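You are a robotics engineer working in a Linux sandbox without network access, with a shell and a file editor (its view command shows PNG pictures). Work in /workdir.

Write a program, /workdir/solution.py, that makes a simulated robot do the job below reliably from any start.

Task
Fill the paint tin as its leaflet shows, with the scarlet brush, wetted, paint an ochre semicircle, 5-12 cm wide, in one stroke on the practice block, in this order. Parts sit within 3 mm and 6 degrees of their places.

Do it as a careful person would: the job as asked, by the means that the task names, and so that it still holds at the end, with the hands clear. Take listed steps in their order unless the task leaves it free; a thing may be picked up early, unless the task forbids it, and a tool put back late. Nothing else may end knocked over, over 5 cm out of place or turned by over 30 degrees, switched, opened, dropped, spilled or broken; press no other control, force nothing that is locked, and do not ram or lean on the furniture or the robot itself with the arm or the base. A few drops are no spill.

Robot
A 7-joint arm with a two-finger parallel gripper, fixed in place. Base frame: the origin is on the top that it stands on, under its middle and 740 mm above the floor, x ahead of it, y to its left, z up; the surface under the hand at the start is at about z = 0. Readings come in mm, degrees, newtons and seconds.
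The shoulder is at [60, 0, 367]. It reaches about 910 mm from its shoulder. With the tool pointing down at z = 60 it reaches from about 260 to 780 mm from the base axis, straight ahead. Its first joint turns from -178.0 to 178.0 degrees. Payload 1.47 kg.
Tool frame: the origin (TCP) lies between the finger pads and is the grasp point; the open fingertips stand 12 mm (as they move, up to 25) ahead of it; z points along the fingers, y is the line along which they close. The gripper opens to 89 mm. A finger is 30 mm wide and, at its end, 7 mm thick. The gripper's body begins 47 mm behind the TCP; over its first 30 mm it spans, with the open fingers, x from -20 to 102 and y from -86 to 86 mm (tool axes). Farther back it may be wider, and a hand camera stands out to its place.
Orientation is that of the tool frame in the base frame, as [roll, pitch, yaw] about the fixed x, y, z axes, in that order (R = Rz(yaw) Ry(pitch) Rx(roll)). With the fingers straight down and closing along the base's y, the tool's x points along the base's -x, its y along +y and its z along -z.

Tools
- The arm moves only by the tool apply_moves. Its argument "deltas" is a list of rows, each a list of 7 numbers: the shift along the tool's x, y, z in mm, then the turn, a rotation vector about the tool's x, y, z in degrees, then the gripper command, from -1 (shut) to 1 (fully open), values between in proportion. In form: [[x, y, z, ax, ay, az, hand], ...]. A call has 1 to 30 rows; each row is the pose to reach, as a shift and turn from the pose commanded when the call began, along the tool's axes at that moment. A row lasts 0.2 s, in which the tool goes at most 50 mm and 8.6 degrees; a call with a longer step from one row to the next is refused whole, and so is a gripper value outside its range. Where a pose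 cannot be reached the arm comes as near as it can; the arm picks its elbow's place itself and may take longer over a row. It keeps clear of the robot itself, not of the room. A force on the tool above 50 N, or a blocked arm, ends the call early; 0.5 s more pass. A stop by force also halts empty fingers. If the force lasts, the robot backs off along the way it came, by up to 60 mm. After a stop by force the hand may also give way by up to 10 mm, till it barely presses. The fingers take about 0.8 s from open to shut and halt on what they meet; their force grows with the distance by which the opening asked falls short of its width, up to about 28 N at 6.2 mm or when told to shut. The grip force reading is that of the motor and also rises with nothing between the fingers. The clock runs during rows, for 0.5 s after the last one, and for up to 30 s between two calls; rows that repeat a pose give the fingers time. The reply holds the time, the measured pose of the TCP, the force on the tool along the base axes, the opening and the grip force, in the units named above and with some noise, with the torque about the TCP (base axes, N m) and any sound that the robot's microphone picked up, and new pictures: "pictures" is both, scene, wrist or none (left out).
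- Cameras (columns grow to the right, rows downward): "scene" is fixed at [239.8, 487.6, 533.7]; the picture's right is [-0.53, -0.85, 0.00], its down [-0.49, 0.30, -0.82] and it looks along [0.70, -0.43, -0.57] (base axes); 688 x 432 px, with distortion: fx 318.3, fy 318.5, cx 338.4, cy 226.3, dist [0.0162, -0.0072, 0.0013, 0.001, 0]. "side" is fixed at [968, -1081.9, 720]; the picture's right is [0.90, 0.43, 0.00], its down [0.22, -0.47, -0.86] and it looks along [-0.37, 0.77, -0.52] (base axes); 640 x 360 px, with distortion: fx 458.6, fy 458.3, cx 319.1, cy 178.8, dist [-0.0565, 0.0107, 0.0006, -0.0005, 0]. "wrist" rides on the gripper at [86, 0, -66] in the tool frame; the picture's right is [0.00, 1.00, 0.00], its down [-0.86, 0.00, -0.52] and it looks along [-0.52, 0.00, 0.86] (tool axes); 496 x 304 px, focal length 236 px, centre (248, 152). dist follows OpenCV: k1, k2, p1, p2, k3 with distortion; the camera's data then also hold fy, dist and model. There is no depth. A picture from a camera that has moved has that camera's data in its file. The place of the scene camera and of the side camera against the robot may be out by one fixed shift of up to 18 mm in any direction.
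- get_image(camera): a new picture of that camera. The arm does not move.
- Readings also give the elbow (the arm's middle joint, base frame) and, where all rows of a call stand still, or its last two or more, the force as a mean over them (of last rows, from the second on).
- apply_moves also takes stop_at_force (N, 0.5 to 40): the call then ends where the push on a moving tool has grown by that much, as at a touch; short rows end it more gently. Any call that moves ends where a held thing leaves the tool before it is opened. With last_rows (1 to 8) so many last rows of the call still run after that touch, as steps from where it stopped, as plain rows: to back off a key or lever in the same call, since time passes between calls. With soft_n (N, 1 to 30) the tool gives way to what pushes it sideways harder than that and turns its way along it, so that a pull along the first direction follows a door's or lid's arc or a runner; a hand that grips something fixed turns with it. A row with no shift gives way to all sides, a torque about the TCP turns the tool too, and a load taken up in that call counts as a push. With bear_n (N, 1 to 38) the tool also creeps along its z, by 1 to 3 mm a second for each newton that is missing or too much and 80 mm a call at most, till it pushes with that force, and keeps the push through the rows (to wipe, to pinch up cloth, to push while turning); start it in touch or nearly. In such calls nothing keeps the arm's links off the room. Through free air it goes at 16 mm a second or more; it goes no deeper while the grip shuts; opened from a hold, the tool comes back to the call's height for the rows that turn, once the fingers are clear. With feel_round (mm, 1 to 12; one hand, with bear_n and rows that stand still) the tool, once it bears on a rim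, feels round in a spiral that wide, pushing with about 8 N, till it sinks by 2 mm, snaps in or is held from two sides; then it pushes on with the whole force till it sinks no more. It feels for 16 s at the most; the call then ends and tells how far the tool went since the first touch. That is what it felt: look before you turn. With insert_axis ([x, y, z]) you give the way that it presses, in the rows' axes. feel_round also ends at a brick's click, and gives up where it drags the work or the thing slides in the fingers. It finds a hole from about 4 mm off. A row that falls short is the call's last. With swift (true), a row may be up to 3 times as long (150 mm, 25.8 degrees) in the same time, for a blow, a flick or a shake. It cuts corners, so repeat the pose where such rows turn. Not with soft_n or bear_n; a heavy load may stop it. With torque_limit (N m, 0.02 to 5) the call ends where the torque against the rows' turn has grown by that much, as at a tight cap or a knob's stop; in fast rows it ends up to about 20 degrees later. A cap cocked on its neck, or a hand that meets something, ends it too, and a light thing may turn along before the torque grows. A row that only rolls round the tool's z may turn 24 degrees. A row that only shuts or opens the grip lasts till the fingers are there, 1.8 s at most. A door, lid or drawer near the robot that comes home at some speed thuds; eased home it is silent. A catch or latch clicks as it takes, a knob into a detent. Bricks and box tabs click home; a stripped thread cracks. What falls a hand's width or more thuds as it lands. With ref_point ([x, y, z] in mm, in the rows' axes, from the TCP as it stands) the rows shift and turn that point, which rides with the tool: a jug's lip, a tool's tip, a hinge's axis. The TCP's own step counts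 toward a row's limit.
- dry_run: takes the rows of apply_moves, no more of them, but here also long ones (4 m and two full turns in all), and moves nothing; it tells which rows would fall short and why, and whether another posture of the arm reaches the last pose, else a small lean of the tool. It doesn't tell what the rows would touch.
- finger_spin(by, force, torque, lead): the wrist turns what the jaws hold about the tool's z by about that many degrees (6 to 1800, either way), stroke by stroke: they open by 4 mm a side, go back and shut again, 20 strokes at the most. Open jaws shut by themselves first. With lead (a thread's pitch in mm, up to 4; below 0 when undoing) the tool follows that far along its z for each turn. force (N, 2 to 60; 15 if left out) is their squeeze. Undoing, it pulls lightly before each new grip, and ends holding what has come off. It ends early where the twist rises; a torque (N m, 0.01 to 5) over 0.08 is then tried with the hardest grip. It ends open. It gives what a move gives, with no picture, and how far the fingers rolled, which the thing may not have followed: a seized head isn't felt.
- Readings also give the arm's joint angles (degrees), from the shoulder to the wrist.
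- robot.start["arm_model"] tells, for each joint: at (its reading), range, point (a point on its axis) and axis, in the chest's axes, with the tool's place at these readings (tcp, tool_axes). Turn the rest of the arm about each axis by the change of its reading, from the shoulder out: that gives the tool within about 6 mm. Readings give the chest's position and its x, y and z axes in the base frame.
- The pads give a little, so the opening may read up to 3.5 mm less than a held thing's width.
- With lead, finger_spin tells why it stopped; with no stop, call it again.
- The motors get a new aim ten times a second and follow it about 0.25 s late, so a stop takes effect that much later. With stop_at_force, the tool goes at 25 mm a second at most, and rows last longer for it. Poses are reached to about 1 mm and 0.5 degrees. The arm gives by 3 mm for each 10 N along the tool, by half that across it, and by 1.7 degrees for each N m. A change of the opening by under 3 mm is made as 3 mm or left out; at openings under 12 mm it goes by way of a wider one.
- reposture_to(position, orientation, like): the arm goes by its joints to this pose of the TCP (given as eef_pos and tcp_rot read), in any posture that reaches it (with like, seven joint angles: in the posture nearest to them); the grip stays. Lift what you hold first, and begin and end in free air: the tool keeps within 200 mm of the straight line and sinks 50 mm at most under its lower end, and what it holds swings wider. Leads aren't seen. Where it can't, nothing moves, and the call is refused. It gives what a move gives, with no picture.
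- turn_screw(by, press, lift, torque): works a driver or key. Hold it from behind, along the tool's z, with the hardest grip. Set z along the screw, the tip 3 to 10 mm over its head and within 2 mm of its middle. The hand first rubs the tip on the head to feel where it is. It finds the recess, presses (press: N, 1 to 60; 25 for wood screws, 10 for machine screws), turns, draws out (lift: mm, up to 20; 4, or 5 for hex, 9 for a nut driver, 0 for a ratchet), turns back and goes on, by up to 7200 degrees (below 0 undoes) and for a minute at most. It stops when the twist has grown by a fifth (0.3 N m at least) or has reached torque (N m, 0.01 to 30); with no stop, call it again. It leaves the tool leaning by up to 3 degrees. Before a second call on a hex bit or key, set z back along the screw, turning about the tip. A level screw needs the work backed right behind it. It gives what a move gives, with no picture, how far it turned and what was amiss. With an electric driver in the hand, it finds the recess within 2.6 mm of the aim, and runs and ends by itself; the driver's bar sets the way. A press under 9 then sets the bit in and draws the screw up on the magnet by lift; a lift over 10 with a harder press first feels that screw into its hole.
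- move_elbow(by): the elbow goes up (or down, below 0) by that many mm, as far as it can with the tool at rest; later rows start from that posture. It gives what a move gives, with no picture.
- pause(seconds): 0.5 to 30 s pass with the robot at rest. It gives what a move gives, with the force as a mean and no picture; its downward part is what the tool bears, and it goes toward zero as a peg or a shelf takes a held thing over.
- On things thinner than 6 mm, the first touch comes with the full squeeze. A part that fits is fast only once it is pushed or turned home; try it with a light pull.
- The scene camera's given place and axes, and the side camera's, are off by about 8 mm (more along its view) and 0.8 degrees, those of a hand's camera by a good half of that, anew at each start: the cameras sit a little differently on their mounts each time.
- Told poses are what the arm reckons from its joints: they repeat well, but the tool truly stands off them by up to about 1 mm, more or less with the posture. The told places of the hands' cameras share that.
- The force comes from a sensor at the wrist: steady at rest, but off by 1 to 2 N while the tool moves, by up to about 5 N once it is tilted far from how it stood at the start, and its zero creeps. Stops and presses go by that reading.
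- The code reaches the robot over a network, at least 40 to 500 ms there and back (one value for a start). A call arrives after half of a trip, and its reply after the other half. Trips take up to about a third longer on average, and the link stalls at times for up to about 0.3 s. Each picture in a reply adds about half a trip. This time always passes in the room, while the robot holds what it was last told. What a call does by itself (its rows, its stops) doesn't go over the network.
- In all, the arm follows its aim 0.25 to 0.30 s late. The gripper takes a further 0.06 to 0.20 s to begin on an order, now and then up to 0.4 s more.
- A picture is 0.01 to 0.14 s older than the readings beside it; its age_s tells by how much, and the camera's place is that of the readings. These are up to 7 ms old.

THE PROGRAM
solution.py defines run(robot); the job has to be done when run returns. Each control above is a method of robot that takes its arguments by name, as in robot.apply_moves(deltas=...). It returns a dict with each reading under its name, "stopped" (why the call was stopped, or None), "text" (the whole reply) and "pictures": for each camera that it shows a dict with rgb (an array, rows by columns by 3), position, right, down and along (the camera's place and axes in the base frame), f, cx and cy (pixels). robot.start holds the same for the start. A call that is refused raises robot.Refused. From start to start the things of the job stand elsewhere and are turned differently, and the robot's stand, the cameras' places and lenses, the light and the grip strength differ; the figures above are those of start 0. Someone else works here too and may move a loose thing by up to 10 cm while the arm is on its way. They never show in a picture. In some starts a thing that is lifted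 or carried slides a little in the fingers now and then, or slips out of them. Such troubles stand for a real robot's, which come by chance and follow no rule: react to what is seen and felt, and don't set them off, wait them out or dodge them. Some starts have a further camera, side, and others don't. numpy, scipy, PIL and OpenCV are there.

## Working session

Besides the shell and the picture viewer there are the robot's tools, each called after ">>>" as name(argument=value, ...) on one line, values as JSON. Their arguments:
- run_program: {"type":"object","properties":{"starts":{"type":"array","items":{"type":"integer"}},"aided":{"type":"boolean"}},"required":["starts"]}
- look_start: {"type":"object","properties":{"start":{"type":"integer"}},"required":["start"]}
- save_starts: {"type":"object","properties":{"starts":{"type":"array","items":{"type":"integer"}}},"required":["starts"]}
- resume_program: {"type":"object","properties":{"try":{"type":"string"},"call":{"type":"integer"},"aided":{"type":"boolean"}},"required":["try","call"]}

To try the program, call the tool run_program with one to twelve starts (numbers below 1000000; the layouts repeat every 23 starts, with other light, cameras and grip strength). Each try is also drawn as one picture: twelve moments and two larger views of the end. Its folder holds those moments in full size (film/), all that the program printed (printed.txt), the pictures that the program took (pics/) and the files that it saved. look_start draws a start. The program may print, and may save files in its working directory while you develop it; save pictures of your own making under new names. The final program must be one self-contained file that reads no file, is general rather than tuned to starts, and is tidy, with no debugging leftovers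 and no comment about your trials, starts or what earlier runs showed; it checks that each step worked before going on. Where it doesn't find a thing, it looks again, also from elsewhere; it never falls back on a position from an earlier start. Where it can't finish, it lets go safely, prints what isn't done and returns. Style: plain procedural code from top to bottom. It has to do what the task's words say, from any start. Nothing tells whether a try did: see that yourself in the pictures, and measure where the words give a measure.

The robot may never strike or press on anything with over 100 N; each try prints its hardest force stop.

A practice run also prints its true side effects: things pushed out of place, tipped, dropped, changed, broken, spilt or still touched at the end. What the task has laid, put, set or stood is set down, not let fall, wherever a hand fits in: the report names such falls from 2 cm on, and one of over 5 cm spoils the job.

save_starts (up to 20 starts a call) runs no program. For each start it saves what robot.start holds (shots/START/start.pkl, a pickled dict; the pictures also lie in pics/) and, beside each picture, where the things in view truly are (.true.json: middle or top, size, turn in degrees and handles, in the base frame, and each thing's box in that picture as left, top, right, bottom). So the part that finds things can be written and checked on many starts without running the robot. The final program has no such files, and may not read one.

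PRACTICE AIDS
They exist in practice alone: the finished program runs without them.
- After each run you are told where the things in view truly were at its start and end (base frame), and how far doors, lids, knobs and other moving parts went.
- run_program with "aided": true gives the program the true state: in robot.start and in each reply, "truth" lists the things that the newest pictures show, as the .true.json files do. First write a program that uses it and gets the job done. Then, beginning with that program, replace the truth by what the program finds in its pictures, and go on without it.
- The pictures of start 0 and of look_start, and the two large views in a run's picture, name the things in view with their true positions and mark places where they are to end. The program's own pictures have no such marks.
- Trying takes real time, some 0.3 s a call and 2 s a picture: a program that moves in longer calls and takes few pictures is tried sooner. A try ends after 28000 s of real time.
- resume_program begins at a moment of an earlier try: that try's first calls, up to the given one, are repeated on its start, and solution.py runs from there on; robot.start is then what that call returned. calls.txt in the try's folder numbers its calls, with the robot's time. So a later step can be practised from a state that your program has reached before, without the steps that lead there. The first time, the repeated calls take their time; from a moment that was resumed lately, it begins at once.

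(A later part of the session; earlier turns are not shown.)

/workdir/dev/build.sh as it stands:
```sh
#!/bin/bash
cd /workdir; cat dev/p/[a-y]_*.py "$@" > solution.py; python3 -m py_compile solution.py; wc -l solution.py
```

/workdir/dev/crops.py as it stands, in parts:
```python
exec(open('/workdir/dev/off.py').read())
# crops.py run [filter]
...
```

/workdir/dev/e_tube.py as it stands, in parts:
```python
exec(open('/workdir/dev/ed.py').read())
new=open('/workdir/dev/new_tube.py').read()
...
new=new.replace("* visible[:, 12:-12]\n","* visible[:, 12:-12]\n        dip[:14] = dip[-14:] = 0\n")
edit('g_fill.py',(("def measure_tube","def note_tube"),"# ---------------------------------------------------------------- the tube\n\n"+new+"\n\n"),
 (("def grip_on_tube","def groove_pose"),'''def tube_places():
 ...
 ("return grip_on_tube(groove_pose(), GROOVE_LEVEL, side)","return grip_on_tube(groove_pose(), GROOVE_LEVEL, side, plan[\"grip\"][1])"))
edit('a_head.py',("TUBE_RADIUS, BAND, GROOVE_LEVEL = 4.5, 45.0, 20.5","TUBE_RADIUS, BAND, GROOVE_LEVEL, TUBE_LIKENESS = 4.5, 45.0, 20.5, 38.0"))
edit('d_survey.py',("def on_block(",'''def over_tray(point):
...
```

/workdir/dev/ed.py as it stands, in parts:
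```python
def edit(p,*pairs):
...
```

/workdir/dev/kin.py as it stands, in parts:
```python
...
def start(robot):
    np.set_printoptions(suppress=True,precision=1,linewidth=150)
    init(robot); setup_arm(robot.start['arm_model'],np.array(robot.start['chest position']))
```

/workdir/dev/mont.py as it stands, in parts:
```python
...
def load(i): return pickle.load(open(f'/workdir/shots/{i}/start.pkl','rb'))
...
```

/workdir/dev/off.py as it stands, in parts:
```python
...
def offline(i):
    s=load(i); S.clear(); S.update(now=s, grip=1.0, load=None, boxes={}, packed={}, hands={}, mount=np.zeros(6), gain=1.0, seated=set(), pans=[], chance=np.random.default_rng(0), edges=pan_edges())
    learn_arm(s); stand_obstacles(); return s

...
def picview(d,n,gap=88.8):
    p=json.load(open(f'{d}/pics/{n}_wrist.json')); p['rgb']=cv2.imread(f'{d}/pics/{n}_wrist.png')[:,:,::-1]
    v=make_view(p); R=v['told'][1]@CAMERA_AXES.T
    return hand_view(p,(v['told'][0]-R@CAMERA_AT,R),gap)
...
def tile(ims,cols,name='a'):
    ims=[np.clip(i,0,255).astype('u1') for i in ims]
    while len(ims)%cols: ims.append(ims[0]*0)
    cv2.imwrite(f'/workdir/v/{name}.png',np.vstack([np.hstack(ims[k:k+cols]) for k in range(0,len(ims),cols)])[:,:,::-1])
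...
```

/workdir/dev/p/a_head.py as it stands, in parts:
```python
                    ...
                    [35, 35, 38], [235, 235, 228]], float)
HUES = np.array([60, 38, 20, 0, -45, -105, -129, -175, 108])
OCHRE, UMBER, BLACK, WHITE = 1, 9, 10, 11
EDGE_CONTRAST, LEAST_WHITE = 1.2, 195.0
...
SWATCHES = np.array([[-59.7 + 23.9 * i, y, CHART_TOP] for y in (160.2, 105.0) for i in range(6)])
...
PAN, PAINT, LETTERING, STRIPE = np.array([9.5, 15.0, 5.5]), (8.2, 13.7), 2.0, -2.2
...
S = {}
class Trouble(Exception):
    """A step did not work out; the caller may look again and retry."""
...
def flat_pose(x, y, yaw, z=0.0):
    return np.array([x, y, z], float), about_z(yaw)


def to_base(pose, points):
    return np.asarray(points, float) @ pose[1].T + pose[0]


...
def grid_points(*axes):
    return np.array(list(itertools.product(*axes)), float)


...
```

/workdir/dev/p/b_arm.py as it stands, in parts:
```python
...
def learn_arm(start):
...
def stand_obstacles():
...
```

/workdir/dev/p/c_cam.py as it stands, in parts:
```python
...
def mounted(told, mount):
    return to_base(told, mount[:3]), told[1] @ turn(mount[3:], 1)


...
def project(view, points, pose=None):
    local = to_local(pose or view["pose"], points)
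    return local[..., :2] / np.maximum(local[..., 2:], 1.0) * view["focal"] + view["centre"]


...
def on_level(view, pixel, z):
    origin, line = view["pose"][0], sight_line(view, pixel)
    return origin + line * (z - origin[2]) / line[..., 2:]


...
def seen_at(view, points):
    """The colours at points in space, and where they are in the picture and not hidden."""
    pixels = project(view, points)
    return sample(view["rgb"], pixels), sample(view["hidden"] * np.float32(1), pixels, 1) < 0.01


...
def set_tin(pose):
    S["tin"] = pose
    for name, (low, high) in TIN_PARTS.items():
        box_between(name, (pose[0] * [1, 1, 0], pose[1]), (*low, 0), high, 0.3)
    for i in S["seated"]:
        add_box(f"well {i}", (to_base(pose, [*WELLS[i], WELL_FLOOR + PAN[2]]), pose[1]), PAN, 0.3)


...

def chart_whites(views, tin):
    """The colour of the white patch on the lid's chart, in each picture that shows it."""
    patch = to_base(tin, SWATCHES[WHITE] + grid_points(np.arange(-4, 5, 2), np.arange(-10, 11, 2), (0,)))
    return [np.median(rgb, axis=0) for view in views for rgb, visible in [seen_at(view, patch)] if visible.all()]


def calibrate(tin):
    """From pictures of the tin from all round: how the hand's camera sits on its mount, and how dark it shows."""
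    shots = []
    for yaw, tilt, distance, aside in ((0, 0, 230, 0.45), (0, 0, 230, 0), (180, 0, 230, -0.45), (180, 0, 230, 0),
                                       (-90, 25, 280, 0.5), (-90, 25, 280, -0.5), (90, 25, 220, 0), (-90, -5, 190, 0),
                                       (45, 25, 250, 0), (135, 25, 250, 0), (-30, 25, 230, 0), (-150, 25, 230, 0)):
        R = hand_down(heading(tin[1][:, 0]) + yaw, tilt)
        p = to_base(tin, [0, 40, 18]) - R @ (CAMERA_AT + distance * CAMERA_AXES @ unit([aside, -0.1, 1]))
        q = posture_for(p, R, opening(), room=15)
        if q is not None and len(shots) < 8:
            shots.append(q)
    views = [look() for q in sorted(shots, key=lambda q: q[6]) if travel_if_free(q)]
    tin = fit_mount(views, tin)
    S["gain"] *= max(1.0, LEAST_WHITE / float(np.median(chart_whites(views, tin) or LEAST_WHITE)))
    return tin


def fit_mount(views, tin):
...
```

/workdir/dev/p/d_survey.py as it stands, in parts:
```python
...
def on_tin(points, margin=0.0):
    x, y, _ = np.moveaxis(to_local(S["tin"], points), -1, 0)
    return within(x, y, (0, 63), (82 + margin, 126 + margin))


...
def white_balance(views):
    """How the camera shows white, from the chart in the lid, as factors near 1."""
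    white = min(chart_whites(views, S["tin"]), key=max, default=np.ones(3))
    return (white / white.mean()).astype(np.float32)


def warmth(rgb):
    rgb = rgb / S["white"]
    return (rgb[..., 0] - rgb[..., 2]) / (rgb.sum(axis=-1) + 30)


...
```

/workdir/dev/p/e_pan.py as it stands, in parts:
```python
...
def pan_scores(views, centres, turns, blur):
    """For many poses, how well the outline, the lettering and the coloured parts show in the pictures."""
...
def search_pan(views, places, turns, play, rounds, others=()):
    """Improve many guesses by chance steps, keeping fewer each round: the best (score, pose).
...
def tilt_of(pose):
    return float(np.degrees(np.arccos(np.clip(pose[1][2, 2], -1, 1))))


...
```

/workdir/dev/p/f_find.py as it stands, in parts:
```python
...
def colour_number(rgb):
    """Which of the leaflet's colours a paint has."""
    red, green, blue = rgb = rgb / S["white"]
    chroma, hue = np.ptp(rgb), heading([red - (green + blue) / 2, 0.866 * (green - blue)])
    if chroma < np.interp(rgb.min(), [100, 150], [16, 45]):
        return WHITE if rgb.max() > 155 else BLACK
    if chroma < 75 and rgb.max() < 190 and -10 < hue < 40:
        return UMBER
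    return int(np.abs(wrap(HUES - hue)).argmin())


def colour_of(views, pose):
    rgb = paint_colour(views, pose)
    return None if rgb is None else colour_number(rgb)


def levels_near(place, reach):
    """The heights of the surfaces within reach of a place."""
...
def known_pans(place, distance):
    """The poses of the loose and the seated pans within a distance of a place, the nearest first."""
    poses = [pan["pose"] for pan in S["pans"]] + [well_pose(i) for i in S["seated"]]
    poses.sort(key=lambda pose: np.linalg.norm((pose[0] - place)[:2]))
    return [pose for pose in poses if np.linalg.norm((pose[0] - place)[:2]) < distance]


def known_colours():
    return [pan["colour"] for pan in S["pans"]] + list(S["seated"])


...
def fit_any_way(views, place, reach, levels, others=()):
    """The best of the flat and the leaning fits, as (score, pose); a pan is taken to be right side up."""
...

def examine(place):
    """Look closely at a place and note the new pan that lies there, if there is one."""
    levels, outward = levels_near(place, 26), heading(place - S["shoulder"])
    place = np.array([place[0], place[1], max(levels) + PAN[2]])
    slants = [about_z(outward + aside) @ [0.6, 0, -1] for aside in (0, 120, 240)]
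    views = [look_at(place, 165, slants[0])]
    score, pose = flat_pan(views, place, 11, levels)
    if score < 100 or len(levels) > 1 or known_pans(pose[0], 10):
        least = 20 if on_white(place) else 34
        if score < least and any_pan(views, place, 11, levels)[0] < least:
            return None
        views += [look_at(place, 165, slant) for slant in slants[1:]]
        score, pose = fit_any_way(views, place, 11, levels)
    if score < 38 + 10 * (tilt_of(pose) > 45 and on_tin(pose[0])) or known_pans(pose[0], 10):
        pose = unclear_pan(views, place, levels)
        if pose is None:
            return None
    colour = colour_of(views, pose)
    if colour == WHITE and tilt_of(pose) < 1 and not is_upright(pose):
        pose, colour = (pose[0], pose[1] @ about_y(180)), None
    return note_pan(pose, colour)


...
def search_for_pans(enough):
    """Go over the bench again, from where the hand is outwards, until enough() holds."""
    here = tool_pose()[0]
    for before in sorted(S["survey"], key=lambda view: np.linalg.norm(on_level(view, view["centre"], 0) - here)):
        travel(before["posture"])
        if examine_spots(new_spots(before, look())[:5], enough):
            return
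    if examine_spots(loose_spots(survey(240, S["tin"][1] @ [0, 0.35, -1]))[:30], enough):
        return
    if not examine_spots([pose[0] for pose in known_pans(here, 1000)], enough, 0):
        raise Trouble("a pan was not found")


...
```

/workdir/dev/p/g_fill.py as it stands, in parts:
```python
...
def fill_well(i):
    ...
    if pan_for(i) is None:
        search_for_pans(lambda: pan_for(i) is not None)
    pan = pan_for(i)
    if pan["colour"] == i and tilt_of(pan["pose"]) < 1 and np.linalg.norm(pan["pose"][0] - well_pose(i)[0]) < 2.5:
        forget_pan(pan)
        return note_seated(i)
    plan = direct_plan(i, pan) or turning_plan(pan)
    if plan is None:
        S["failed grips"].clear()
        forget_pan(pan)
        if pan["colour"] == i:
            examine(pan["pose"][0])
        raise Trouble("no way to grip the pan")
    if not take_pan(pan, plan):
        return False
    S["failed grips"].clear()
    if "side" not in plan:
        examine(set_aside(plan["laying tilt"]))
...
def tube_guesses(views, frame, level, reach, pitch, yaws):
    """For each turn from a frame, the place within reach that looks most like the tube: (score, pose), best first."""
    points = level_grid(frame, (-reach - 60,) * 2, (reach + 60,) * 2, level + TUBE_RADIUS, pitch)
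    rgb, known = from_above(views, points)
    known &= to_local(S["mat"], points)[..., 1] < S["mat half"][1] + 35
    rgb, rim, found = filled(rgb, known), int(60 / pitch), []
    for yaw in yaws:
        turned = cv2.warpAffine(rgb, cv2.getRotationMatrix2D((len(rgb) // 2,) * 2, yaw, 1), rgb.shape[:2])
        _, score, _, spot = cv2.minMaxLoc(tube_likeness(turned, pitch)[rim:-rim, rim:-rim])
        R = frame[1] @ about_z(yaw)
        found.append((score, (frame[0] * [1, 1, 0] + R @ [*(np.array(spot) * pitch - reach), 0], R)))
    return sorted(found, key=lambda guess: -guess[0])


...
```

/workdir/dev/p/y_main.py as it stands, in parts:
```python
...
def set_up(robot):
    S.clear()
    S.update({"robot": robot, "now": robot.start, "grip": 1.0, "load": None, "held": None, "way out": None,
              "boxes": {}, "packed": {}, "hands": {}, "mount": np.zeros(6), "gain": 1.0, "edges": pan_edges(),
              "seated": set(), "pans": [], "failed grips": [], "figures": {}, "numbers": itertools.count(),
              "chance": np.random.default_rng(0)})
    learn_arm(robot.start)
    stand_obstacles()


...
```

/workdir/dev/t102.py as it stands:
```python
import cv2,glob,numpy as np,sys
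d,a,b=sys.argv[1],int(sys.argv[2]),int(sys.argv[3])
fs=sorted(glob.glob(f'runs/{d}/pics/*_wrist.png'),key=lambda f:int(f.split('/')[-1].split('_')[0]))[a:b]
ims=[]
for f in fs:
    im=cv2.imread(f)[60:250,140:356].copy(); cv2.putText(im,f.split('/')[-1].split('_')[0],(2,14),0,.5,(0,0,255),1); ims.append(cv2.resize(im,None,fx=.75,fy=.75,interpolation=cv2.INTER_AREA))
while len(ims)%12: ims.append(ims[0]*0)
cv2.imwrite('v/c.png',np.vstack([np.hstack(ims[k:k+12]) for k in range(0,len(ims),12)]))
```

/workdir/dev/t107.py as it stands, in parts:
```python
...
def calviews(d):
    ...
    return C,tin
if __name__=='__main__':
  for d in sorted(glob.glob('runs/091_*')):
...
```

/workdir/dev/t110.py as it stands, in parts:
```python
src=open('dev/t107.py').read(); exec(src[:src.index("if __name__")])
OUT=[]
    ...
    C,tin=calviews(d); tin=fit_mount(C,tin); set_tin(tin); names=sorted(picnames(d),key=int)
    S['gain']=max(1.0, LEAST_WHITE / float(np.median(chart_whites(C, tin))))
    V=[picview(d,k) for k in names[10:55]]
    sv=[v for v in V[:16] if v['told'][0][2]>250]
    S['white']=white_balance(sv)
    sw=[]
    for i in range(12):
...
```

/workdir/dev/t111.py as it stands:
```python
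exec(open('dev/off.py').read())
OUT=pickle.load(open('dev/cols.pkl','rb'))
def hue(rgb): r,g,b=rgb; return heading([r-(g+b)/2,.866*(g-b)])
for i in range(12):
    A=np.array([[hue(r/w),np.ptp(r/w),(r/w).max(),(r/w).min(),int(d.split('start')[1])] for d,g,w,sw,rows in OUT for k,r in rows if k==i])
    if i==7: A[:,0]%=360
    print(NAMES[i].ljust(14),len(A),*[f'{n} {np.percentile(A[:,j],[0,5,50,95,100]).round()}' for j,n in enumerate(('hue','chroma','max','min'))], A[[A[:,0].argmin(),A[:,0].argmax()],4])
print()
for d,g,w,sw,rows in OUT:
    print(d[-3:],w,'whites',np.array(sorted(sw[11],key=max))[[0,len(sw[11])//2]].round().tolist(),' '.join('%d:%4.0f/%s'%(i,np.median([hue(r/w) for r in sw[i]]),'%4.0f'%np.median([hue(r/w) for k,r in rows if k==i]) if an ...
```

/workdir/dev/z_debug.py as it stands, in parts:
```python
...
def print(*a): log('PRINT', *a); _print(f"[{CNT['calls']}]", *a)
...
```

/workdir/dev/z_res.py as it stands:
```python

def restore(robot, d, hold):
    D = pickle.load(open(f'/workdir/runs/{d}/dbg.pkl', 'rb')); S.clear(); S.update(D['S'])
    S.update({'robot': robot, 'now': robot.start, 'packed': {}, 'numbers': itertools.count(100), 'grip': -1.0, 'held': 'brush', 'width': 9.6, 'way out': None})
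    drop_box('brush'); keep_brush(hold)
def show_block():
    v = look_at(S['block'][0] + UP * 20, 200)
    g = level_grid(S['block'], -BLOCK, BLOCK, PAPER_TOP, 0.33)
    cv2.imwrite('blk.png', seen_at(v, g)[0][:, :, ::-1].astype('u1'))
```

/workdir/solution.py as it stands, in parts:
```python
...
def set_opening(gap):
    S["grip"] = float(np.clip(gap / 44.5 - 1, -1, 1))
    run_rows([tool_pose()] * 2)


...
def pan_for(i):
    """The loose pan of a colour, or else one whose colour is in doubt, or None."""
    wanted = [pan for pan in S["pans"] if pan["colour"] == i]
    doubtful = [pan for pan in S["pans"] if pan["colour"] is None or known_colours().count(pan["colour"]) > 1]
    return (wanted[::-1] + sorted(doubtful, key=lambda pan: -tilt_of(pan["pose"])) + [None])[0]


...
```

View /workdir/v/c.png

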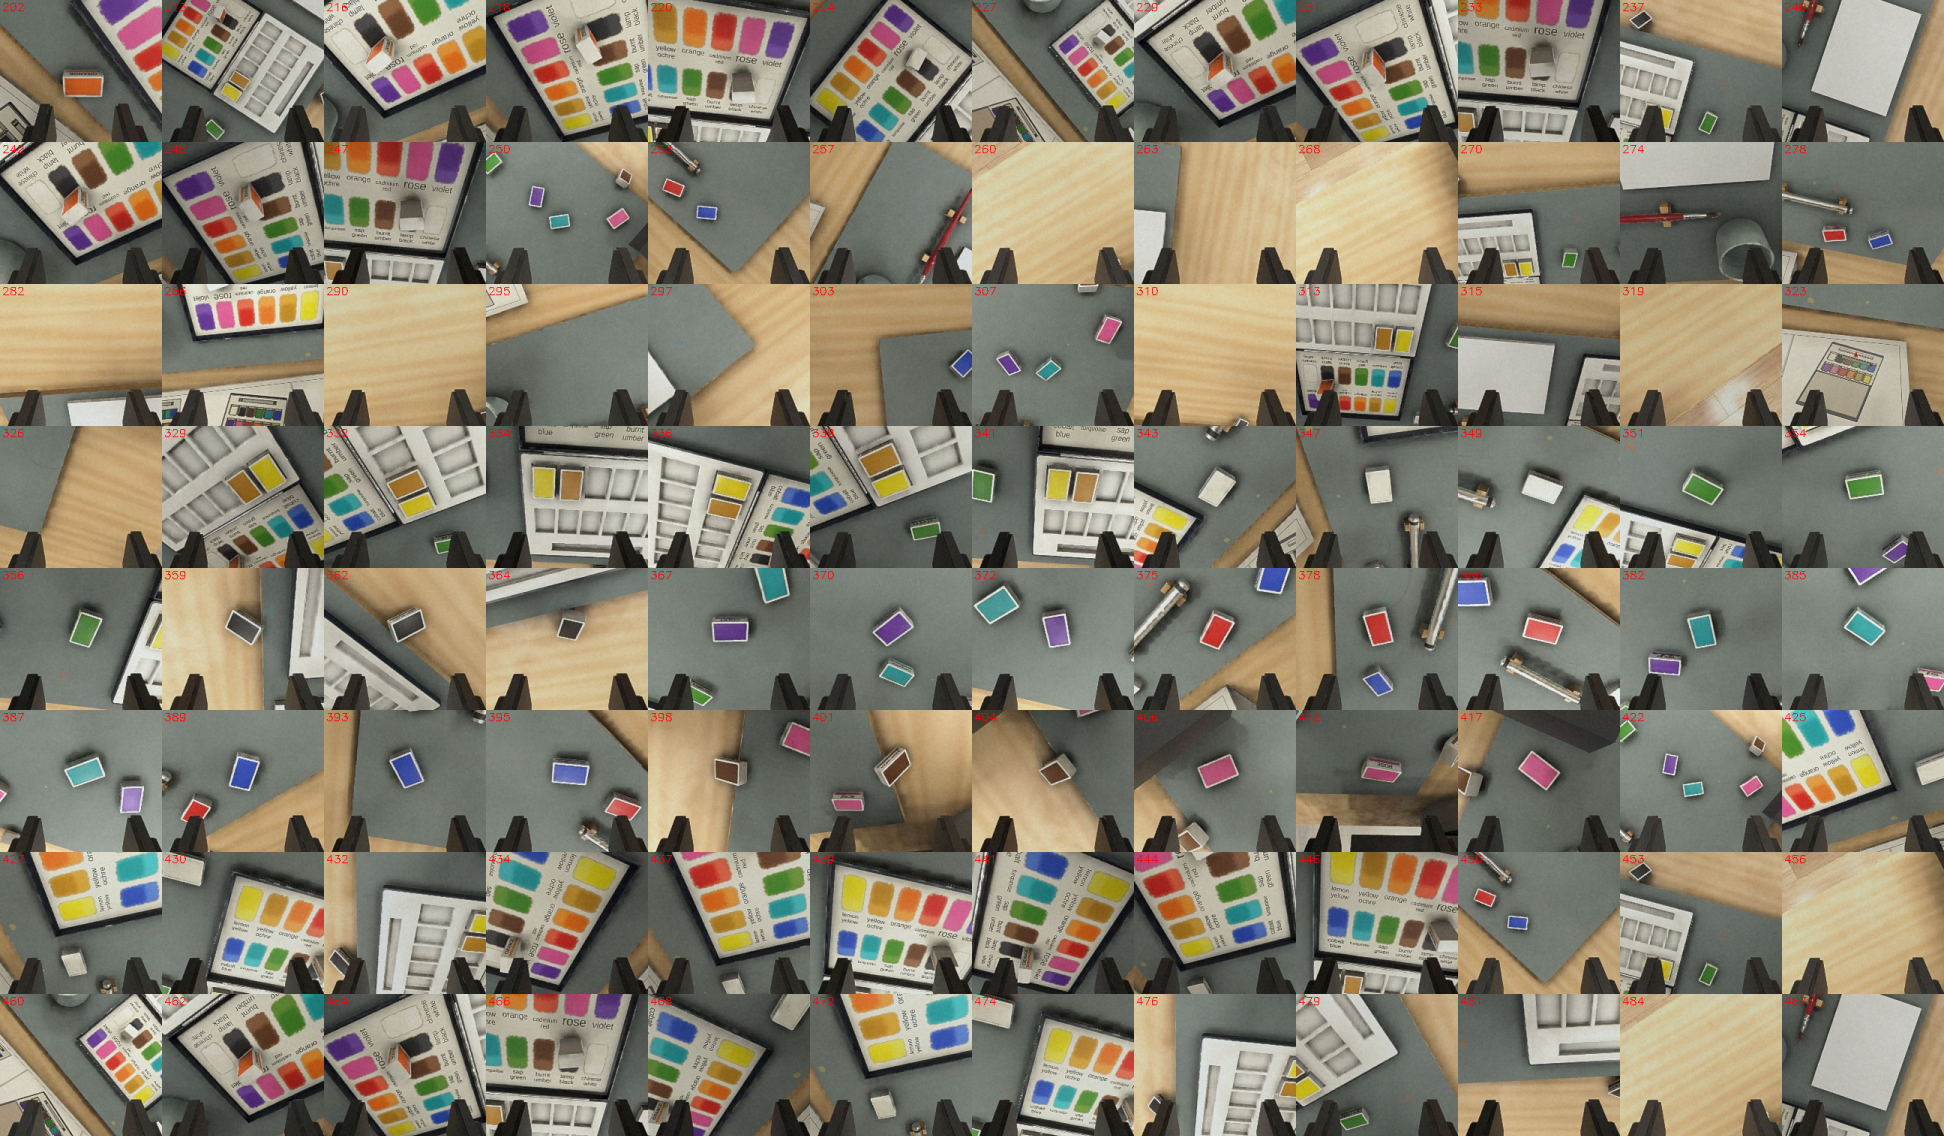

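```bash
cd /workdir && cat > dev/t112.py <<'E'
src=open('dev/t107.py').read(); exec(src[:src.index("if __name__")])
d='runs/099_start162'; C,tin=calviews(d); tin=fit_mount(C,tin); set_tin(tin); S['white']=white_balance(C)
S['mat']=flat_pose(488,304,0); S['mat half']=np.array([400,160.]); S['block']=flat_pose(695,220,0); S['seated']={0,1}
SETS=(('216','218','220'),('229','231','233'),('243','245','247'),('462','464','466'))
def draw(v,pose,c=(0,255,0)):
    ctr=project(v,np.array([523,347,29.])); im=cv2.resize(cv2.getRectSubPix(v['rgb'],(90,90),tuple(map(float,ctr))),None,fx=4,fy=4,interpolation=cv2.INTER_CUBIC)
    for pose,c in pose:
        P=(project(v,to_base(pose,grid_points((-1,1),(-1,1),(-1,1))*PAN))-ctr+45)*4
        for a,b in itertools.combinations(range(8),2):
            if bin(a^b).count('1')==1: cv2.line(im,tuple(map(int,P[a])),tuple(map(int,P[b])),c,1)
    return im
if __name__=='__main__':
  ims=[]
  for ks in SETS:
    views=[picview(d,k,50) for k in ks]
    place=np.mean([on_level(v,v['centre']+[0,-0.08*236],19.5) for v in views],axis=0); lv=levels_near(place,26)
    f=fit_any_way(views,place,11,lv)
    G=grid_points(np.arange(-4,4.1,1),np.arange(-4,4.1,1),(14,),np.arange(0,360,10))
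    turns=(Rotation.from_euler('z',G[:,3:],degrees=True)*Rotation.from_euler('x',90,degrees=True)).as_matrix()
    t=search_pan(views,G[:,:3]+[523,347,0],turns,np.array([1,1,0,0,0,5]),[(30, 20, 1), (10, 30, 0.5), (4, 40, 0.25), (2, 40, 0.12), (1, 1, 0.1)])
    print(ks,place,lv,'found %.0f'%f[0],f[1][0],round(tilt_of(f[1])),pan_scores(views,f[1][0][None],f[1][1][None],.6),'true %.0f'%t[0],t[1][0],t[1][1][:,2],pan_scores(views,t[1][0][None],t[1][1][None],.6),colour_of(views,t[1]))
    ims+=[draw(v,[(f[1],(255,0,0)),(t[1],(0,255,0))]) for v in views]
  tile(ims,6)
E
python3 dev/t112.py
```

```text
('216', '218', '220') [510.27 367.73  19.5 ] [14.0] found 7 [506.32 378.77  29.2 ] 93 [[ 6.89 -2.28  2.72]] true 22 [522.81 347.98  29.  ] [ 0.18 -0.98  0.  ] [[ 9.07  0.81 12.6 ]] None
('229', '231', '233') [522.88 343.04  19.5 ] [14.0] found 42 [522.28 348.39  27.85] 91 [[11.04  0.13 31.25]] true 36 [522.48 348.16  29.  ] [ 0.21 -0.98  0.  ] [[ 4.53  0.27 31.1 ]] 2Traceback (most recent call last):
  File "/workdir/dev/t112.py", line 15, in <module>
    views=[picview(d,k,50) for k in ks]
           ~~~~~~~^^^^^^^^
  File "<string>", line 18, in picview
FileNotFoundError: [Errno 2] No such file or directory: 'runs/099_start162/pics/243_wrist.json'
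```

View /workdir/v/a.png

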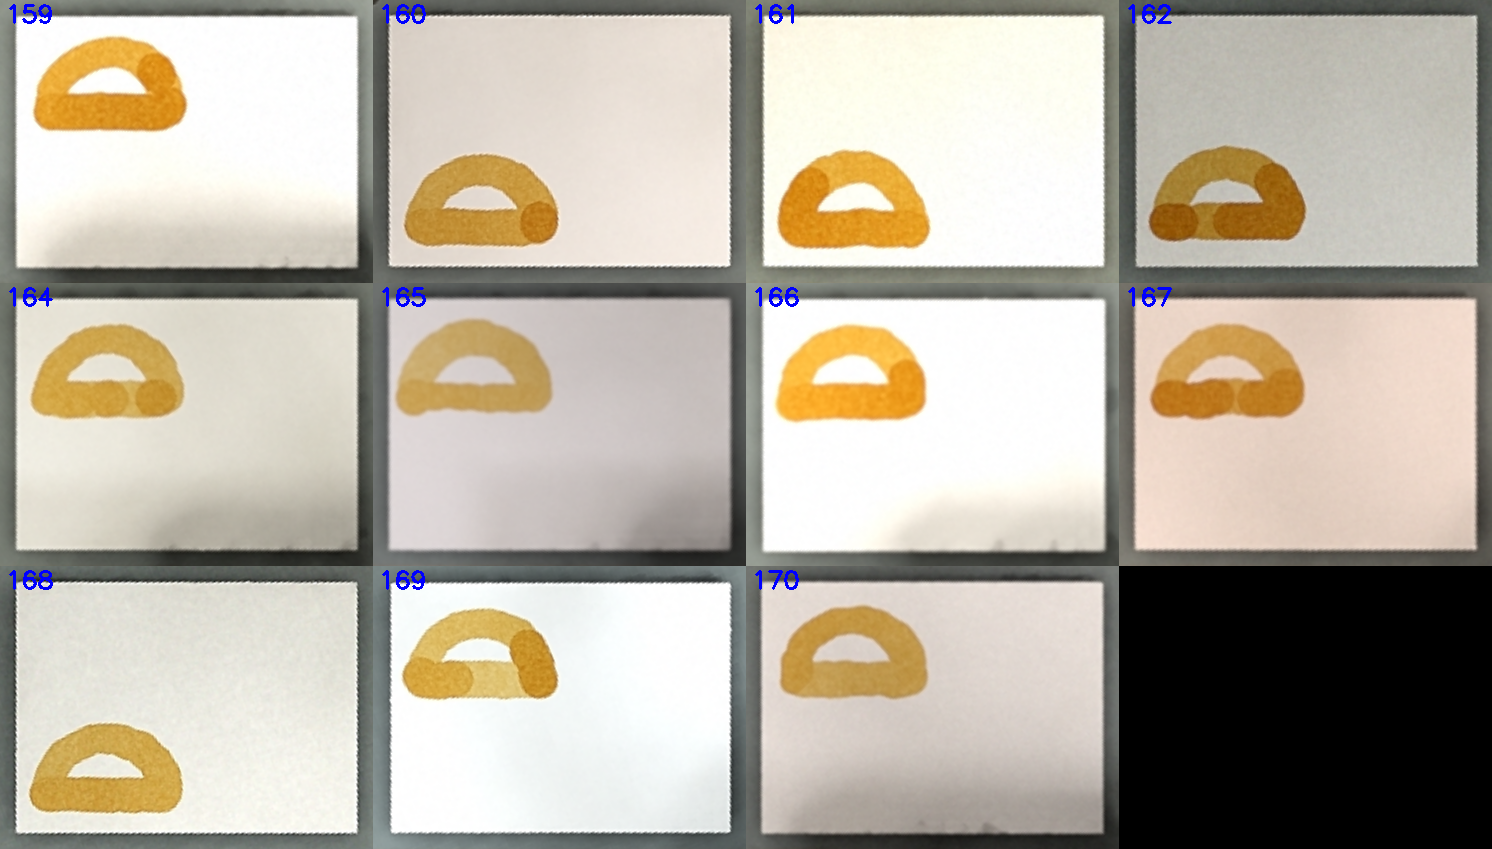

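```bash
cd /workdir && grep -n 'S\["white"\]\|white_balance' dev/p/*.py && sed -i "s/('243','245','247')/('242','245','247')/" dev/t112.py && ls runs/099_start162/pics | grep '^24.*png' | tr '\n' ' '
```

```text
dev/p/d_survey.py:131:def white_balance(views):
dev/p/d_survey.py:138:    rgb = rgb / S["white"]
dev/p/e_pan.py:34:        rgb = view["rgb"] / S["white"]
dev/p/f_find.py:5:    red, green, blue = rgb = rgb / S["white"]
dev/p/h_paint.py:240:    tuft = seen_at(view, points)[0] / S["white"]
dev/p/y_main.py:20:    S["white"] = white_balance(views)
240_wrist.png 242_wrist.png 245_wrist.png 247_wrist.png 
```

```bash
cd /workdir && python3 - <<'E'
exec(open('/workdir/dev/ed.py').read())
edit('a_head.py',("HUES = np.array([60, 38, 20, 0, -45, -105, -129, -175, 108])","HUES = np.array([58, 37, 19, 1, -31, -96, -129, -174, 108])"))
edit('c_cam.py',(("def chart_whites(views, tin):","def calibrate(tin):"),'''def measure_white(views, tin):
    """How dark and how tinted the hand's camera shows the white patch on the lid's chart."""
    patch = to_base(tin, SWATCHES[WHITE] + grid_points(np.arange(-4, 5, 2), np.arange(-10, 11, 2), (0,)))
    seen = [seen_at({**view, "pose": mounted(view["told"], S["mount"])}, patch) for view in views]
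    whites = [np.median(rgb, axis=0) for rgb, visible in seen if visible.all()]
    if not whites:
        raise Trouble("the lid's chart did not show")
    S["gain"] *= max(1.0, LEAST_WHITE / float(np.median(whites)))
    S["white"] = min(whites, key=max) / min(whites, key=max).mean()


'''))
E
sed -n 305,342p dev/p/c_cam.py; cat dev/ed.py
```

```text
            fit = tin_in_view(view, guess)
            if fit is not None:
                return fit[0]
    raise Trouble("the paint tin was not found")


def measure_white(views, tin):
    """How dark and how tinted the hand's camera shows the white patch on the lid's chart."""
    patch = to_base(tin, SWATCHES[WHITE] + grid_points(np.arange(-4, 5, 2), np.arange(-10, 11, 2), (0,)))
    seen = [seen_at({**view, "pose": mounted(view["told"], S["mount"])}, patch) for view in views]
    whites = [np.median(rgb, axis=0) for rgb, visible in seen if visible.all()]
    if not whites:
        raise Trouble("the lid's chart did not show")
    S["gain"] *= max(1.0, LEAST_WHITE / float(np.median(whites)))
    S["white"] = min(whites, key=max) / min(whites, key=max).mean()


def calibrate(tin):
    """From pictures of the tin from all round: how the hand's camera sits on its mount, and how dark it shows."""
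    shots = []
    for yaw, tilt, distance, aside in ((0, 0, 230, 0.45), (0, 0, 230, 0), (180, 0, 230, -0.45), (180, 0, 230, 0),
                                       (-90, 25, 280, 0.5), (-90, 25, 280, -0.5), (90, 25, 220, 0), (-90, -5, 190, 0),
                                       (45, 25, 250, 0), (135, 25, 250, 0), (-30, 25, 230, 0), (-150, 25, 230, 0)):
        R = hand_down(heading(tin[1][:, 0]) + yaw, tilt)
        p = to_base(tin, [0, 40, 18]) - R @ (CAMERA_AT + distance * CAMERA_AXES @ unit([aside, -0.1, 1]))
        q = posture_for(p, R, opening(), room=15)
        if q is not None and len(shots) < 8:
            shots.append(q)
    views = [look() for q in sorted(shots, key=lambda q: q[6]) if travel_if_free(q)]
    tin = fit_mount(views, tin)
    S["gain"] *= max(1.0, LEAST_WHITE / float(np.median(chart_whites(views, tin) or LEAST_WHITE)))
    return tin


def fit_mount(views, tin):
    def errors(x):
        seen = [mark_errors(view, marks, flat_pose(*x[6:]), mounted(view["told"], x[:6])) for view, marks in fits]
        return np.concatenate(seen + [x[:3] / 10, x[3:6]])
def edit(p,*pairs):
    p='/workdir/dev/'+(p if p.startswith('z_') else 'p/'+p); s=open(p).read()
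    for a,b in pairs:
        if isinstance(a,tuple):
            i=s.index(a[0]); j=s.index(a[1],i+1); s=s[:i]+b+s[j:]
        else:
            assert a in s,(p,a); s=s.replace(a,b)
    open(p,'w').write(s)
```

```bash
cd /workdir && python3 - <<'E'
exec(open('/workdir/dev/ed.py').read())
edit('c_cam.py',('''    S["gain"] *= max(1.0, LEAST_WHITE / float(np.median(chart_whites(views, tin) or LEAST_WHITE)))
''','''    measure_white(views, tin)
'''),("sits on its mount, and how dark it shows.","sits on its mount, and how it shows white."))
edit('d_survey.py',(("def white_balance(views):","def warmth(rgb):"),""))
edit('y_main.py',('''    S["white"] = white_balance(views)
''',''),('''"failed grips": [], "figures": {}, "numbers": itertools.count(),
              "chance": np.random.default_rng(0)})''','''"failed grips": [], "failed searches": 0, "figures": {},
              "numbers": itertools.count(), "chance": np.random.default_rng(0)})'''))
edit('f_find.py',('''    red, green, blue = rgb = rgb / S["white"]
''','''    red, green, blue = rgb = np.minimum(rgb / S["white"], 255 / S["white"].max())
'''),('''    if chroma < 75 and rgb.max() < 190 and -10 < hue < 40:
''','''    if rgb.max() < 190 and (chroma < 45 and -10 < hue < 40 or chroma < 80 and 6 < hue < 29):
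'''),('''    if score < 38 + 10 * (tilt_of(pose) > 45 and on_tin(pose[0])) or known_pans(pose[0], 10):
''','''    if score < least_score(pose, colour_of(views, pose)) or known_pans(pose[0], 10):
'''),('''def examine(place):''','''def least_score(pose, colour):
    """How well a fit must score to count; a colour that has been searched for in vain needs less."""
    allowance = 0 if colour in known_colours() else 7 * S["failed searches"]
    return max(38 + 10 * (tilt_of(pose) > 45 and on_tin(pose[0])) - allowance, 24)


def examine(place):'''),('''        raise Trouble("a pan was not found")''','''        S["failed searches"] += 1
        raise Trouble("a pan was not found")'''))
edit('g_fill.py',('''    S["failed grips"].clear()
    if "side" not in plan:''','''    S["failed grips"], S["failed searches"] = [], 0
    if "side" not in plan:'''))
E
python3 - <<'E'
s=open('/workdir/dev/off.py').read()
s=s.replace("    learn_arm(s); stand_obstacles(); return s","    S['failed searches']=0; learn_arm(s); stand_obstacles(); return s")
s+='''
def chart_whites(views, tin):
    patch = to_base(tin, SWATCHES[WHITE] + grid_points(np.arange(-4, 5, 2), np.arange(-10, 11, 2), (0,)))
    return [np.median(rgb, axis=0) for view in views for rgb, visible in [seen_at(view, patch)] if visible.all()]
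def white_balance(views):
    white = min(chart_whites(views, S["tin"]), key=max, default=np.ones(3))
    return (white / white.mean()).astype(np.float32)
'''
open('/workdir/dev/off.py','w').write(s)
s=open('/workdir/dev/t110.py').read()
s=s.replace("S['gain']=max(1.0, LEAST_WHITE / float(np.median(chart_whites(C, tin))))","measure_white(C,tin)").replace("    S['white']=white_balance(sv)\n","")
open('/workdir/dev/t110.py','w').write(s)
E
timeout 500 python3 dev/t110.py && python3 dev/t111.py | head -12; python3 dev/t112.py
```

```text
runs/091_start159 1.0 [1.06 1.02 0.92] 24 []
runs/091_start160 1.0 [1.07 1.01 0.92] 19 []
runs/091_start161 1.0 [1.07 1.03 0.9 ] 23 []
runs/091_start162 1.0809581810799838 [1.04 1.02 0.93] 23 []
runs/091_start163 1.9772646255000594 [1.05 1.02 0.94] 17 []
runs/091_start164 1.0 [1.06 1.03 0.91] 22 []
runs/091_start165 1.0246357996500393 [1.05 1.01 0.94] 22 []
runs/091_start166 1.0 [1.05 1.02 0.93] 20 []
runs/091_start167 1.0 [1.11 1.   0.89] 21 []
runs/091_start168 1.0 [1.04 1.03 0.93] 28 []
runs/091_start169 1.0 [1.01 1.02 0.97] 22 []
runs/091_start170 1.0674992248227784 [1.06 1.01 0.92] 24 []
runs/099_start162 1.061342943249406 [1.04 1.03 0.93] 22 []
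runs/099_start163 1.9761687977514746 [1.05 1.02 0.93] 16 []
runs/099_start211 1.0 [1.05 1.01 0.94] 24 []
runs/099_start416 1.0 [1.05 1.01 0.94] 16 []
runs/099_start417 1.0 [1.05 1.03 0.92] 25 []
runs/099_start429 1.0 [0.95 1.03 1.02] 24 []
runs/099_start441 1.0 [1.1  1.03 0.87] 21 []
runs/099_start452 1.0896708286038592 [1.06 1.03 0.91] 22 []
runs/099_start466 1.0 [1.17 1.02 0.81] 18 []
runs/099_start483 1.0 [1.   1.02 0.98] 24 []
lemon yellow   76 hue [55. 55. 58. 65. 68.] chroma [ 95. 110. 147. 183. 194.] max [192. 199. 236. 252. 261.] min [ 36.  41.  81. 137. 151.] [483. 441.]
yellow ochre   40 hue [33. 34. 37. 39. 41.] chroma [ 83.  96. 124. 147. 153.] max [134. 151. 194. 228. 242.] min [ 26.  42.  66. 105. 124.] [169. 166.]
orange         48 hue [14. 15. 20. 21. 26.] chroma [104. 125. 170. 188. 193.] max [185. 201. 226. 243. 254.] min [ 36.  40.  54. 105. 139.] [483. 159.]
cadmium red    35 hue [-2. -1.  1.  1.  1.] chroma [ 97. 118. 145. 172. 177.] max [163. 171. 210. 241. 242.] min [ 40.  44.  62.  95. 116.] [168. 168.]
rose           39 hue [-57. -45. -34. -29. -29.] chroma [ 74.  87. 106. 124. 126.] max [146. 152. 219. 242. 249.] min [ 60.  62. 106. 141. 143.] [466. 162.]
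violet         19 hue [-102. -100.  -97.  -96.  -95.] chroma [ 80.  82. 101. 113. 130.] max [136. 141. 180. 216. 228.] min [ 53.  58.  82. 112. 124.] [169. 159.]
cobalt blue    40 hue [-130. -130. -129. -128. -128.] chroma [111. 119. 142. 165. 171.] max [169. 176. 206. 257. 275.] min [ 41.  44.  63.  96. 126.] [429. 417.]
turquoise      30 hue [186. 187. 188. 189. 189.] chroma [ 96.  97. 116. 143. 159.] max [143. 157. 179. 237. 249.] min [ 47.  48.  64. 100. 113.] [162. 166.]
sap green      42 hue [107. 107. 111. 116. 117.] chroma [56. 58. 76. 92. 95.] max [104. 116. 150. 185. 212.] min [ 39.  45.  70. 119. 136.] [466. 168.]
burnt umber    23 hue [ 8.  8. 15. 18. 18.] chroma [25. 27. 46. 54. 59.] max [ 87.  93. 119. 144. 151.] min [ 51.  53.  69. 104. 110.] [483. 441.]
lamp black     31 hue [-142. -132. -112.  -43.  -26.] chroma [1. 2. 3. 8. 8.] max [ 55.  56.  79. 114. 118.] min [ 51.  54.  75. 109. 111.] [168. 452.]
chinese white  54 hue [-164. -161. -124.   37.   66.] chroma [ 1.  1.  6. 36. 60.] max [172. 196. 240. 275. 277.] min [167. 194. 229. 242. 247.] [159. 162.]
('216', '218', '220') [510.27 367.73  19.5 ] [14.0] found 7 [506.32 378.77  29.2 ] 93 [[ 6.89 -2.28  2.72]] true 22 [522.81 347.98  29.  ] [ 0.18 -0.98  0.  ] [[ 9.07  0.81 12.6 ]] None
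('229', '231', '233') [522.88 343.04  19.5 ] [14.0] found 42 [522.28 348.39  27.85] 91 [[11.04  0.13 31.25]] true 36 [522.48 348.16  29.  ] [ 0.21 -0.98  0.  ] [[ 4.53  0.27 31.1 ]] 2
('242', '245', '247') [519.45 353.64  19.5 ] [14.0] found 36 [522.48 348.15  28.33] 91 [[11.23  0.3  24.38]] true 29 [522.72 348.11  29.  ] [ 0.19 -0.98  0.  ] [[ 4.33  0.08 24.12]] None
('462', '464', '466') [522.91 340.65  19.5 ] [14.0] found 43 [522.48 348.47  27.82] 91 [[10.1   0.42 32.61]] true 36 [522.48 348.16  29.  ] [ 0.19 -0.98  0.  ] [[ 4.95  0.24 31.14]] 2
```

```bash
cd /workdir && sed -i 's/19, 1, -31, -96/19, 1, -36, -96/' dev/p/a_head.py && sed -n 203,216p runs/099_start162/calls.txt && python3 - <<'E'
import pickle,base64,glob,json,cv2,zlib
s=pickle.load(open('/workdir/shots/162/start.pkl','rb'))
d='/workdir/runs/099_start162/pics'
old=[]
for f in sorted(glob.glob(d+'/0[3-8]?_wrist.png')):
    p=json.load(open(f[:-4]+'.json'))
    if p['position'][2]>250: old.append((p['position'],p['right'],cv2.imencode('.jpg',cv2.imread(f),[1,88])[1].tobytes()))
blob=base64.b64encode(pickle.dumps(({k:s[k] for k in ('arm_model','chest position')},old))).decode()
print(len(old),len(blob))
open('/workdir/dev/z_res.py','w').write('''

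import pickle, base64
_START, _OLD = pickle.loads(base64.b64decode("%s"))
_learn, _bear = learn_arm, get_bearings
def learn_arm(start):
    _learn(_START); S["seated"] = {0, 1}
def guess_tin(views, _g=guess_tin):
    return _g(views) if len(views) else []
def get_bearings():
    set_opening(89)
    _bear()
    for v in S["survey"]:
        for pos, right, jpg in _OLD:
            if np.linalg.norm(v["told"][0] - pos) < 1.5 and v["told"][1][:, 0] @ right > 0.999:
                v["rgb"] = np.minimum(cv2.imdecode(np.frombuffer(jpg, np.uint8), 1)[:, :, ::-1].astype(np.float32) * S["gain"], 255)
                print("replaced", np.round(pos))
    return True
def fill_well(i, _f=fill_well):
    if i < 2: return True
    if i > 2: raise SystemExit
    if pan_for(2) is None:
        S["failed searches"] = 1
        examine(np.array([523, 343, 0.0]))
    print([(p["colour"], np.round(p["pose"][0]).tolist(), round(tilt_of(p["pose"]))) for p in S["pans"]])
    return _f(i)
'''%blob)
E
dev/build.sh dev/z_res.py
```

```text
203 404.7 s reposture_to
204 405.6 s apply_moves
205 408.8 s reposture_to
206 409.6 s apply_moves
207 413.0 s reposture_to
208 413.9 s apply_moves
209 418.8 s reposture_to
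210 421.7 s reposture_to
211 422.6 s apply_moves
212 424.4 s reposture_to
213 425.6 s reposture_to
214 426.5 s apply_moves
215 429.5 s reposture_to
216 432.6 s reposture_to
9 377008
2332 solution.py
```

>>> resume_program(try="099_start162", call=214, aided=false)

```text
start 162: the program ran to its end; ended at 5034 s after 2170 calls; force stops 0; side effects: none; picture: runs/100_start162/film.png
truly, at the start (base frame, mm): studio paint tin middle [490.0, 230.0, 17.0], turned 0.0 degrees; lemon yellow whole pan middle [285.0, 69.0, 6.0], turned 3.0 degrees; yellow ochre whole pan middle [175.0, 28.0, 6.0], turned -94.0 degrees; orange whole pan middle [516.0, 447.0, 18.0], turned -37.0 degrees; cadmium red whole pan middle [254.0, 426.0, 18.0], turned -70.0 degrees; rose whole pan middle [158.0, 193.0, 18.0], turned 166.0 degrees; violet whole pan middle [276.0, 250.0, 18.0], turned -150.0 degrees; cobalt blue whole pan middle [190.0, 420.0, 18.0], turned -53.0 degrees; turquoise whole pan middle [224.0, 256.0, 18.0], turned 140.0 degrees; sap green whole pan middle [363.0, 257.0, 18.0], turned 170.0 degrees; burnt umber whole pan middle [191.0, 138.0, 14.0], turned 6.0 degrees; lamp black whole pan middle [509.0, 129.0, 12.0], turned -28.0 degrees; chinese white whole pan middle [373.0, 408.0, 18.0], turned 90.0 degrees; travel brush tube middle [290.0, 380.0, 24.0], turned 0.0 degrees; scarlet brush middle [765.0, 320.0, 27.0], turned 180.0 degrees; practice block middle [695.0, 220.0, 16.0], turned 0.0 degrees
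truly, at the end (base frame, mm): studio paint tin middle [490.0, 230.0, 17.0], turned 0.0 degrees; lemon yellow whole pan middle [430.0, 266.0, 22.0], turned 180.0 degrees; yellow ochre whole pan middle [454.0, 265.0, 22.0], turned -180.0 degrees; orange whole pan middle [525.0, 348.0, 29.0], turned 11.0 degrees; cadmium red whole pan middle [254.0, 426.0, 18.0], turned -70.0 degrees; rose whole pan middle [158.0, 193.0, 18.0], turned 166.0 degrees; violet whole pan middle [276.0, 250.0, 18.0], turned -150.0 degrees; cobalt blue whole pan middle [190.0, 420.0, 18.0], turned -53.0 degrees; turquoise whole pan middle [224.0, 256.0, 18.0], turned 140.0 degrees; sap green whole pan middle [363.0, 257.0, 18.0], turned 170.0 degrees; burnt umber whole pan middle [191.0, 138.0, 14.0], turned 6.0 degrees; lamp black whole pan middle [509.0, 129.0, 12.0], turned -28.0 degrees; chinese white whole pan middle [373.0, 408.0, 18.0], turned 90.0 degrees; travel brush tube middle [290.0, 380.0, 24.0], turned 0.0 degrees; scarlet brush middle [765.0, 320.0, 27.0], turned 180.0 degrees; practice block middle [695.0, 220.0, 16.0], turned 0.0 degrees
rying again: the pan did not show as it was
[(3, [252.0, 425.0, 18.0], 0), (4, [155.0, 194.0, 18.0], 0), (7, [222.0, 255.0, 18.0], 0), (6, [188.0, 419.0, 18.0], 0), (11, [371.0, 408.0, 18.0], 0), (8, [361.0, 256.0, 18.0], 0), (5, [274.0, 249.0, 17.0], 0), (10, [507.0, 129.0, 10.0], 26), (9, [189.0, 138.0, 13.0], 43)]
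Trying again: a pan was not found
[(3, [252.0, 425.0, 18.0], 0), (4, [155.0, 194.0, 18.0], 0), (7, [222.0, 255.0, 18.0], 0), (6, [188.0, 419.0, 18.0], 0), (11, [371.0, 408.0, 18.0], 0), (8, [361.0, 256.0, 18.0], 0), (5, [274.0, 249.0, 17.0], 0), (10, [507.0, 129.0, 10.0], 26), (9, [189.0, 138.0, 13.0], 43)]
Trying again: the pan did not show as it was
[(3, [252.0, 425.0, 18.0], 0), (4, [155.0, 194.0, 18.0], 0), (7, [222.0, 255.0, 18.0], 0), (6, [188.0, 419.0, 18.0], 0), (11, [371.0, 408.0, 18.0], 0), (8, [361.0, 256.0, 18.0], 0), (5, [274.0, 249.0, 17.0], 0), (10, [507.0, 129.0, 10.0], 26), (9, [189.0, 138.0, 13.0], 43)]
Trying again: a pan was not found
[(3, [252.0, 425.0, 18.0], 0), (4, [155.0, 194.0, 18.0], 0), (7, [222.0, 255.0, 18.0], 0), (6, [188.0, 419.0, 18.0], 0), (11, [371.0, 408.0, 18.0], 0), (8, [361.0, 256.0, 18.0], 0), (5, [274.0, 249.0, 17.0], 0), (10, [507.0, 129.0, 10.0], 26), (9, [189.0, 138.0, 13.0], 43)]
Trying again: a pan was not found
[(3, [252.0, 425.0, 18.0], 0), (4, [155.0, 194.0, 18.0], 0), (7, [222.0, 255.0, 18.0], 0), (6, [188.0, 419.0, 18.0], 0), (11, [371.0, 408.0, 18.0], 0), (8, [361.0, 256.0, 18.0], 0), (5, [274.0, 249.0, 17.0], 0), (10, [507.0, 129.0, 10.0], 26), (9, [189.0, 138.0, 13.0], 43)]
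Trying again: the pan did not show as it was
[(3, [252.0, 425.0, 18.0], 0), (4, [155.0, 194.0, 18.0], 0), (7, [222.0, 255.0, 18.0], 0), (6, [188.0, 419.0, 18.0], 0), (11, [371.0, 408.0, 18.0], 0), (8, [361.0, 256.0, 18.0], 0), (5, [274.0, 249.0, 17.0], 0), (10, [507.0, 129.0, 10.0], 26), (9, [189.0, 138.0, 13.0], 43)]
Trying again: the pan did not show as it was
[(3, [252.0, 425.0, 18.0], 0), (4, [155.0, 194.0, 18.0], 0), (7, [222.0, 255.0, 18.0], 0), (6, [188.0, 419.0, 18.0], 0), (11, [371.0, 408.0, 18.0], 0), (8, [361.0, 256.0, 18.0], 0), (5, [274.0, 249.0, 17.0], 0), (10, [507.0, 129.0, 10.0], 26), (9, [189.0, 138.0, 13.0], 43)]
Trying again: the pan did not show as it was
Not done: the orange pan, the cadmium red pan, the rose pan, the violet pan, the cobalt blue pan, the turquoise pan, the sap green pan, the burnt umber pan, the lamp black pan, the chinese white pan, the tube, the semicircle, putting the brush back
```

```bash
cd /workdir && dev/build.sh; sed 's/\[(3.*43)//' runs/100_start162/printed.txt | cut -c1-200 | head -50; ls runs/100_start162/pics | grep -c wrist.png; python3 dev/t102.py 100_start162 36 120
```

```text
2306 solution.py
replaced [393. 176. 310.]
replaced [789.  78. 310.]
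replaced [165. 392. 310.]
replaced [533. 430. 310.]
replaced [537.  -5. 309.]
replaced [771. 411. 310.]
replaced [255. -45. 310.]
replaced [226. 232. 309.]
replaced [670. 213. 310.]
]
Trying again: the pan did not show as it was
]
Trying again: a pan was not found
]
Trying again: the pan did not show as it was
]
Trying again: the pan did not show as it was
]
Trying again: a pan was not found
]
Trying again: the pan did not show as it was
]
Trying again: a pan was not found
]
Trying again: a pan was not found
]
Trying again: a pan was not found
]
Trying again: the pan did not show as it was
]
Trying again: a pan was not found
]
Trying again: the pan did not show as it was
]
Trying again: a pan was not found
]
Trying again: a pan was not found
]
Trying again: the pan did not show as it was
]
Trying again: the pan did not show as it was
]
Trying again: the pan did not show as it was
Not done: the orange pan, the cadmium red pan, the rose pan, the violet pan, the cobalt blue pan, the turquoise pan, the sap green pan, the burnt umber pan, the lamp black pan, the chinese white pan, 
787
```

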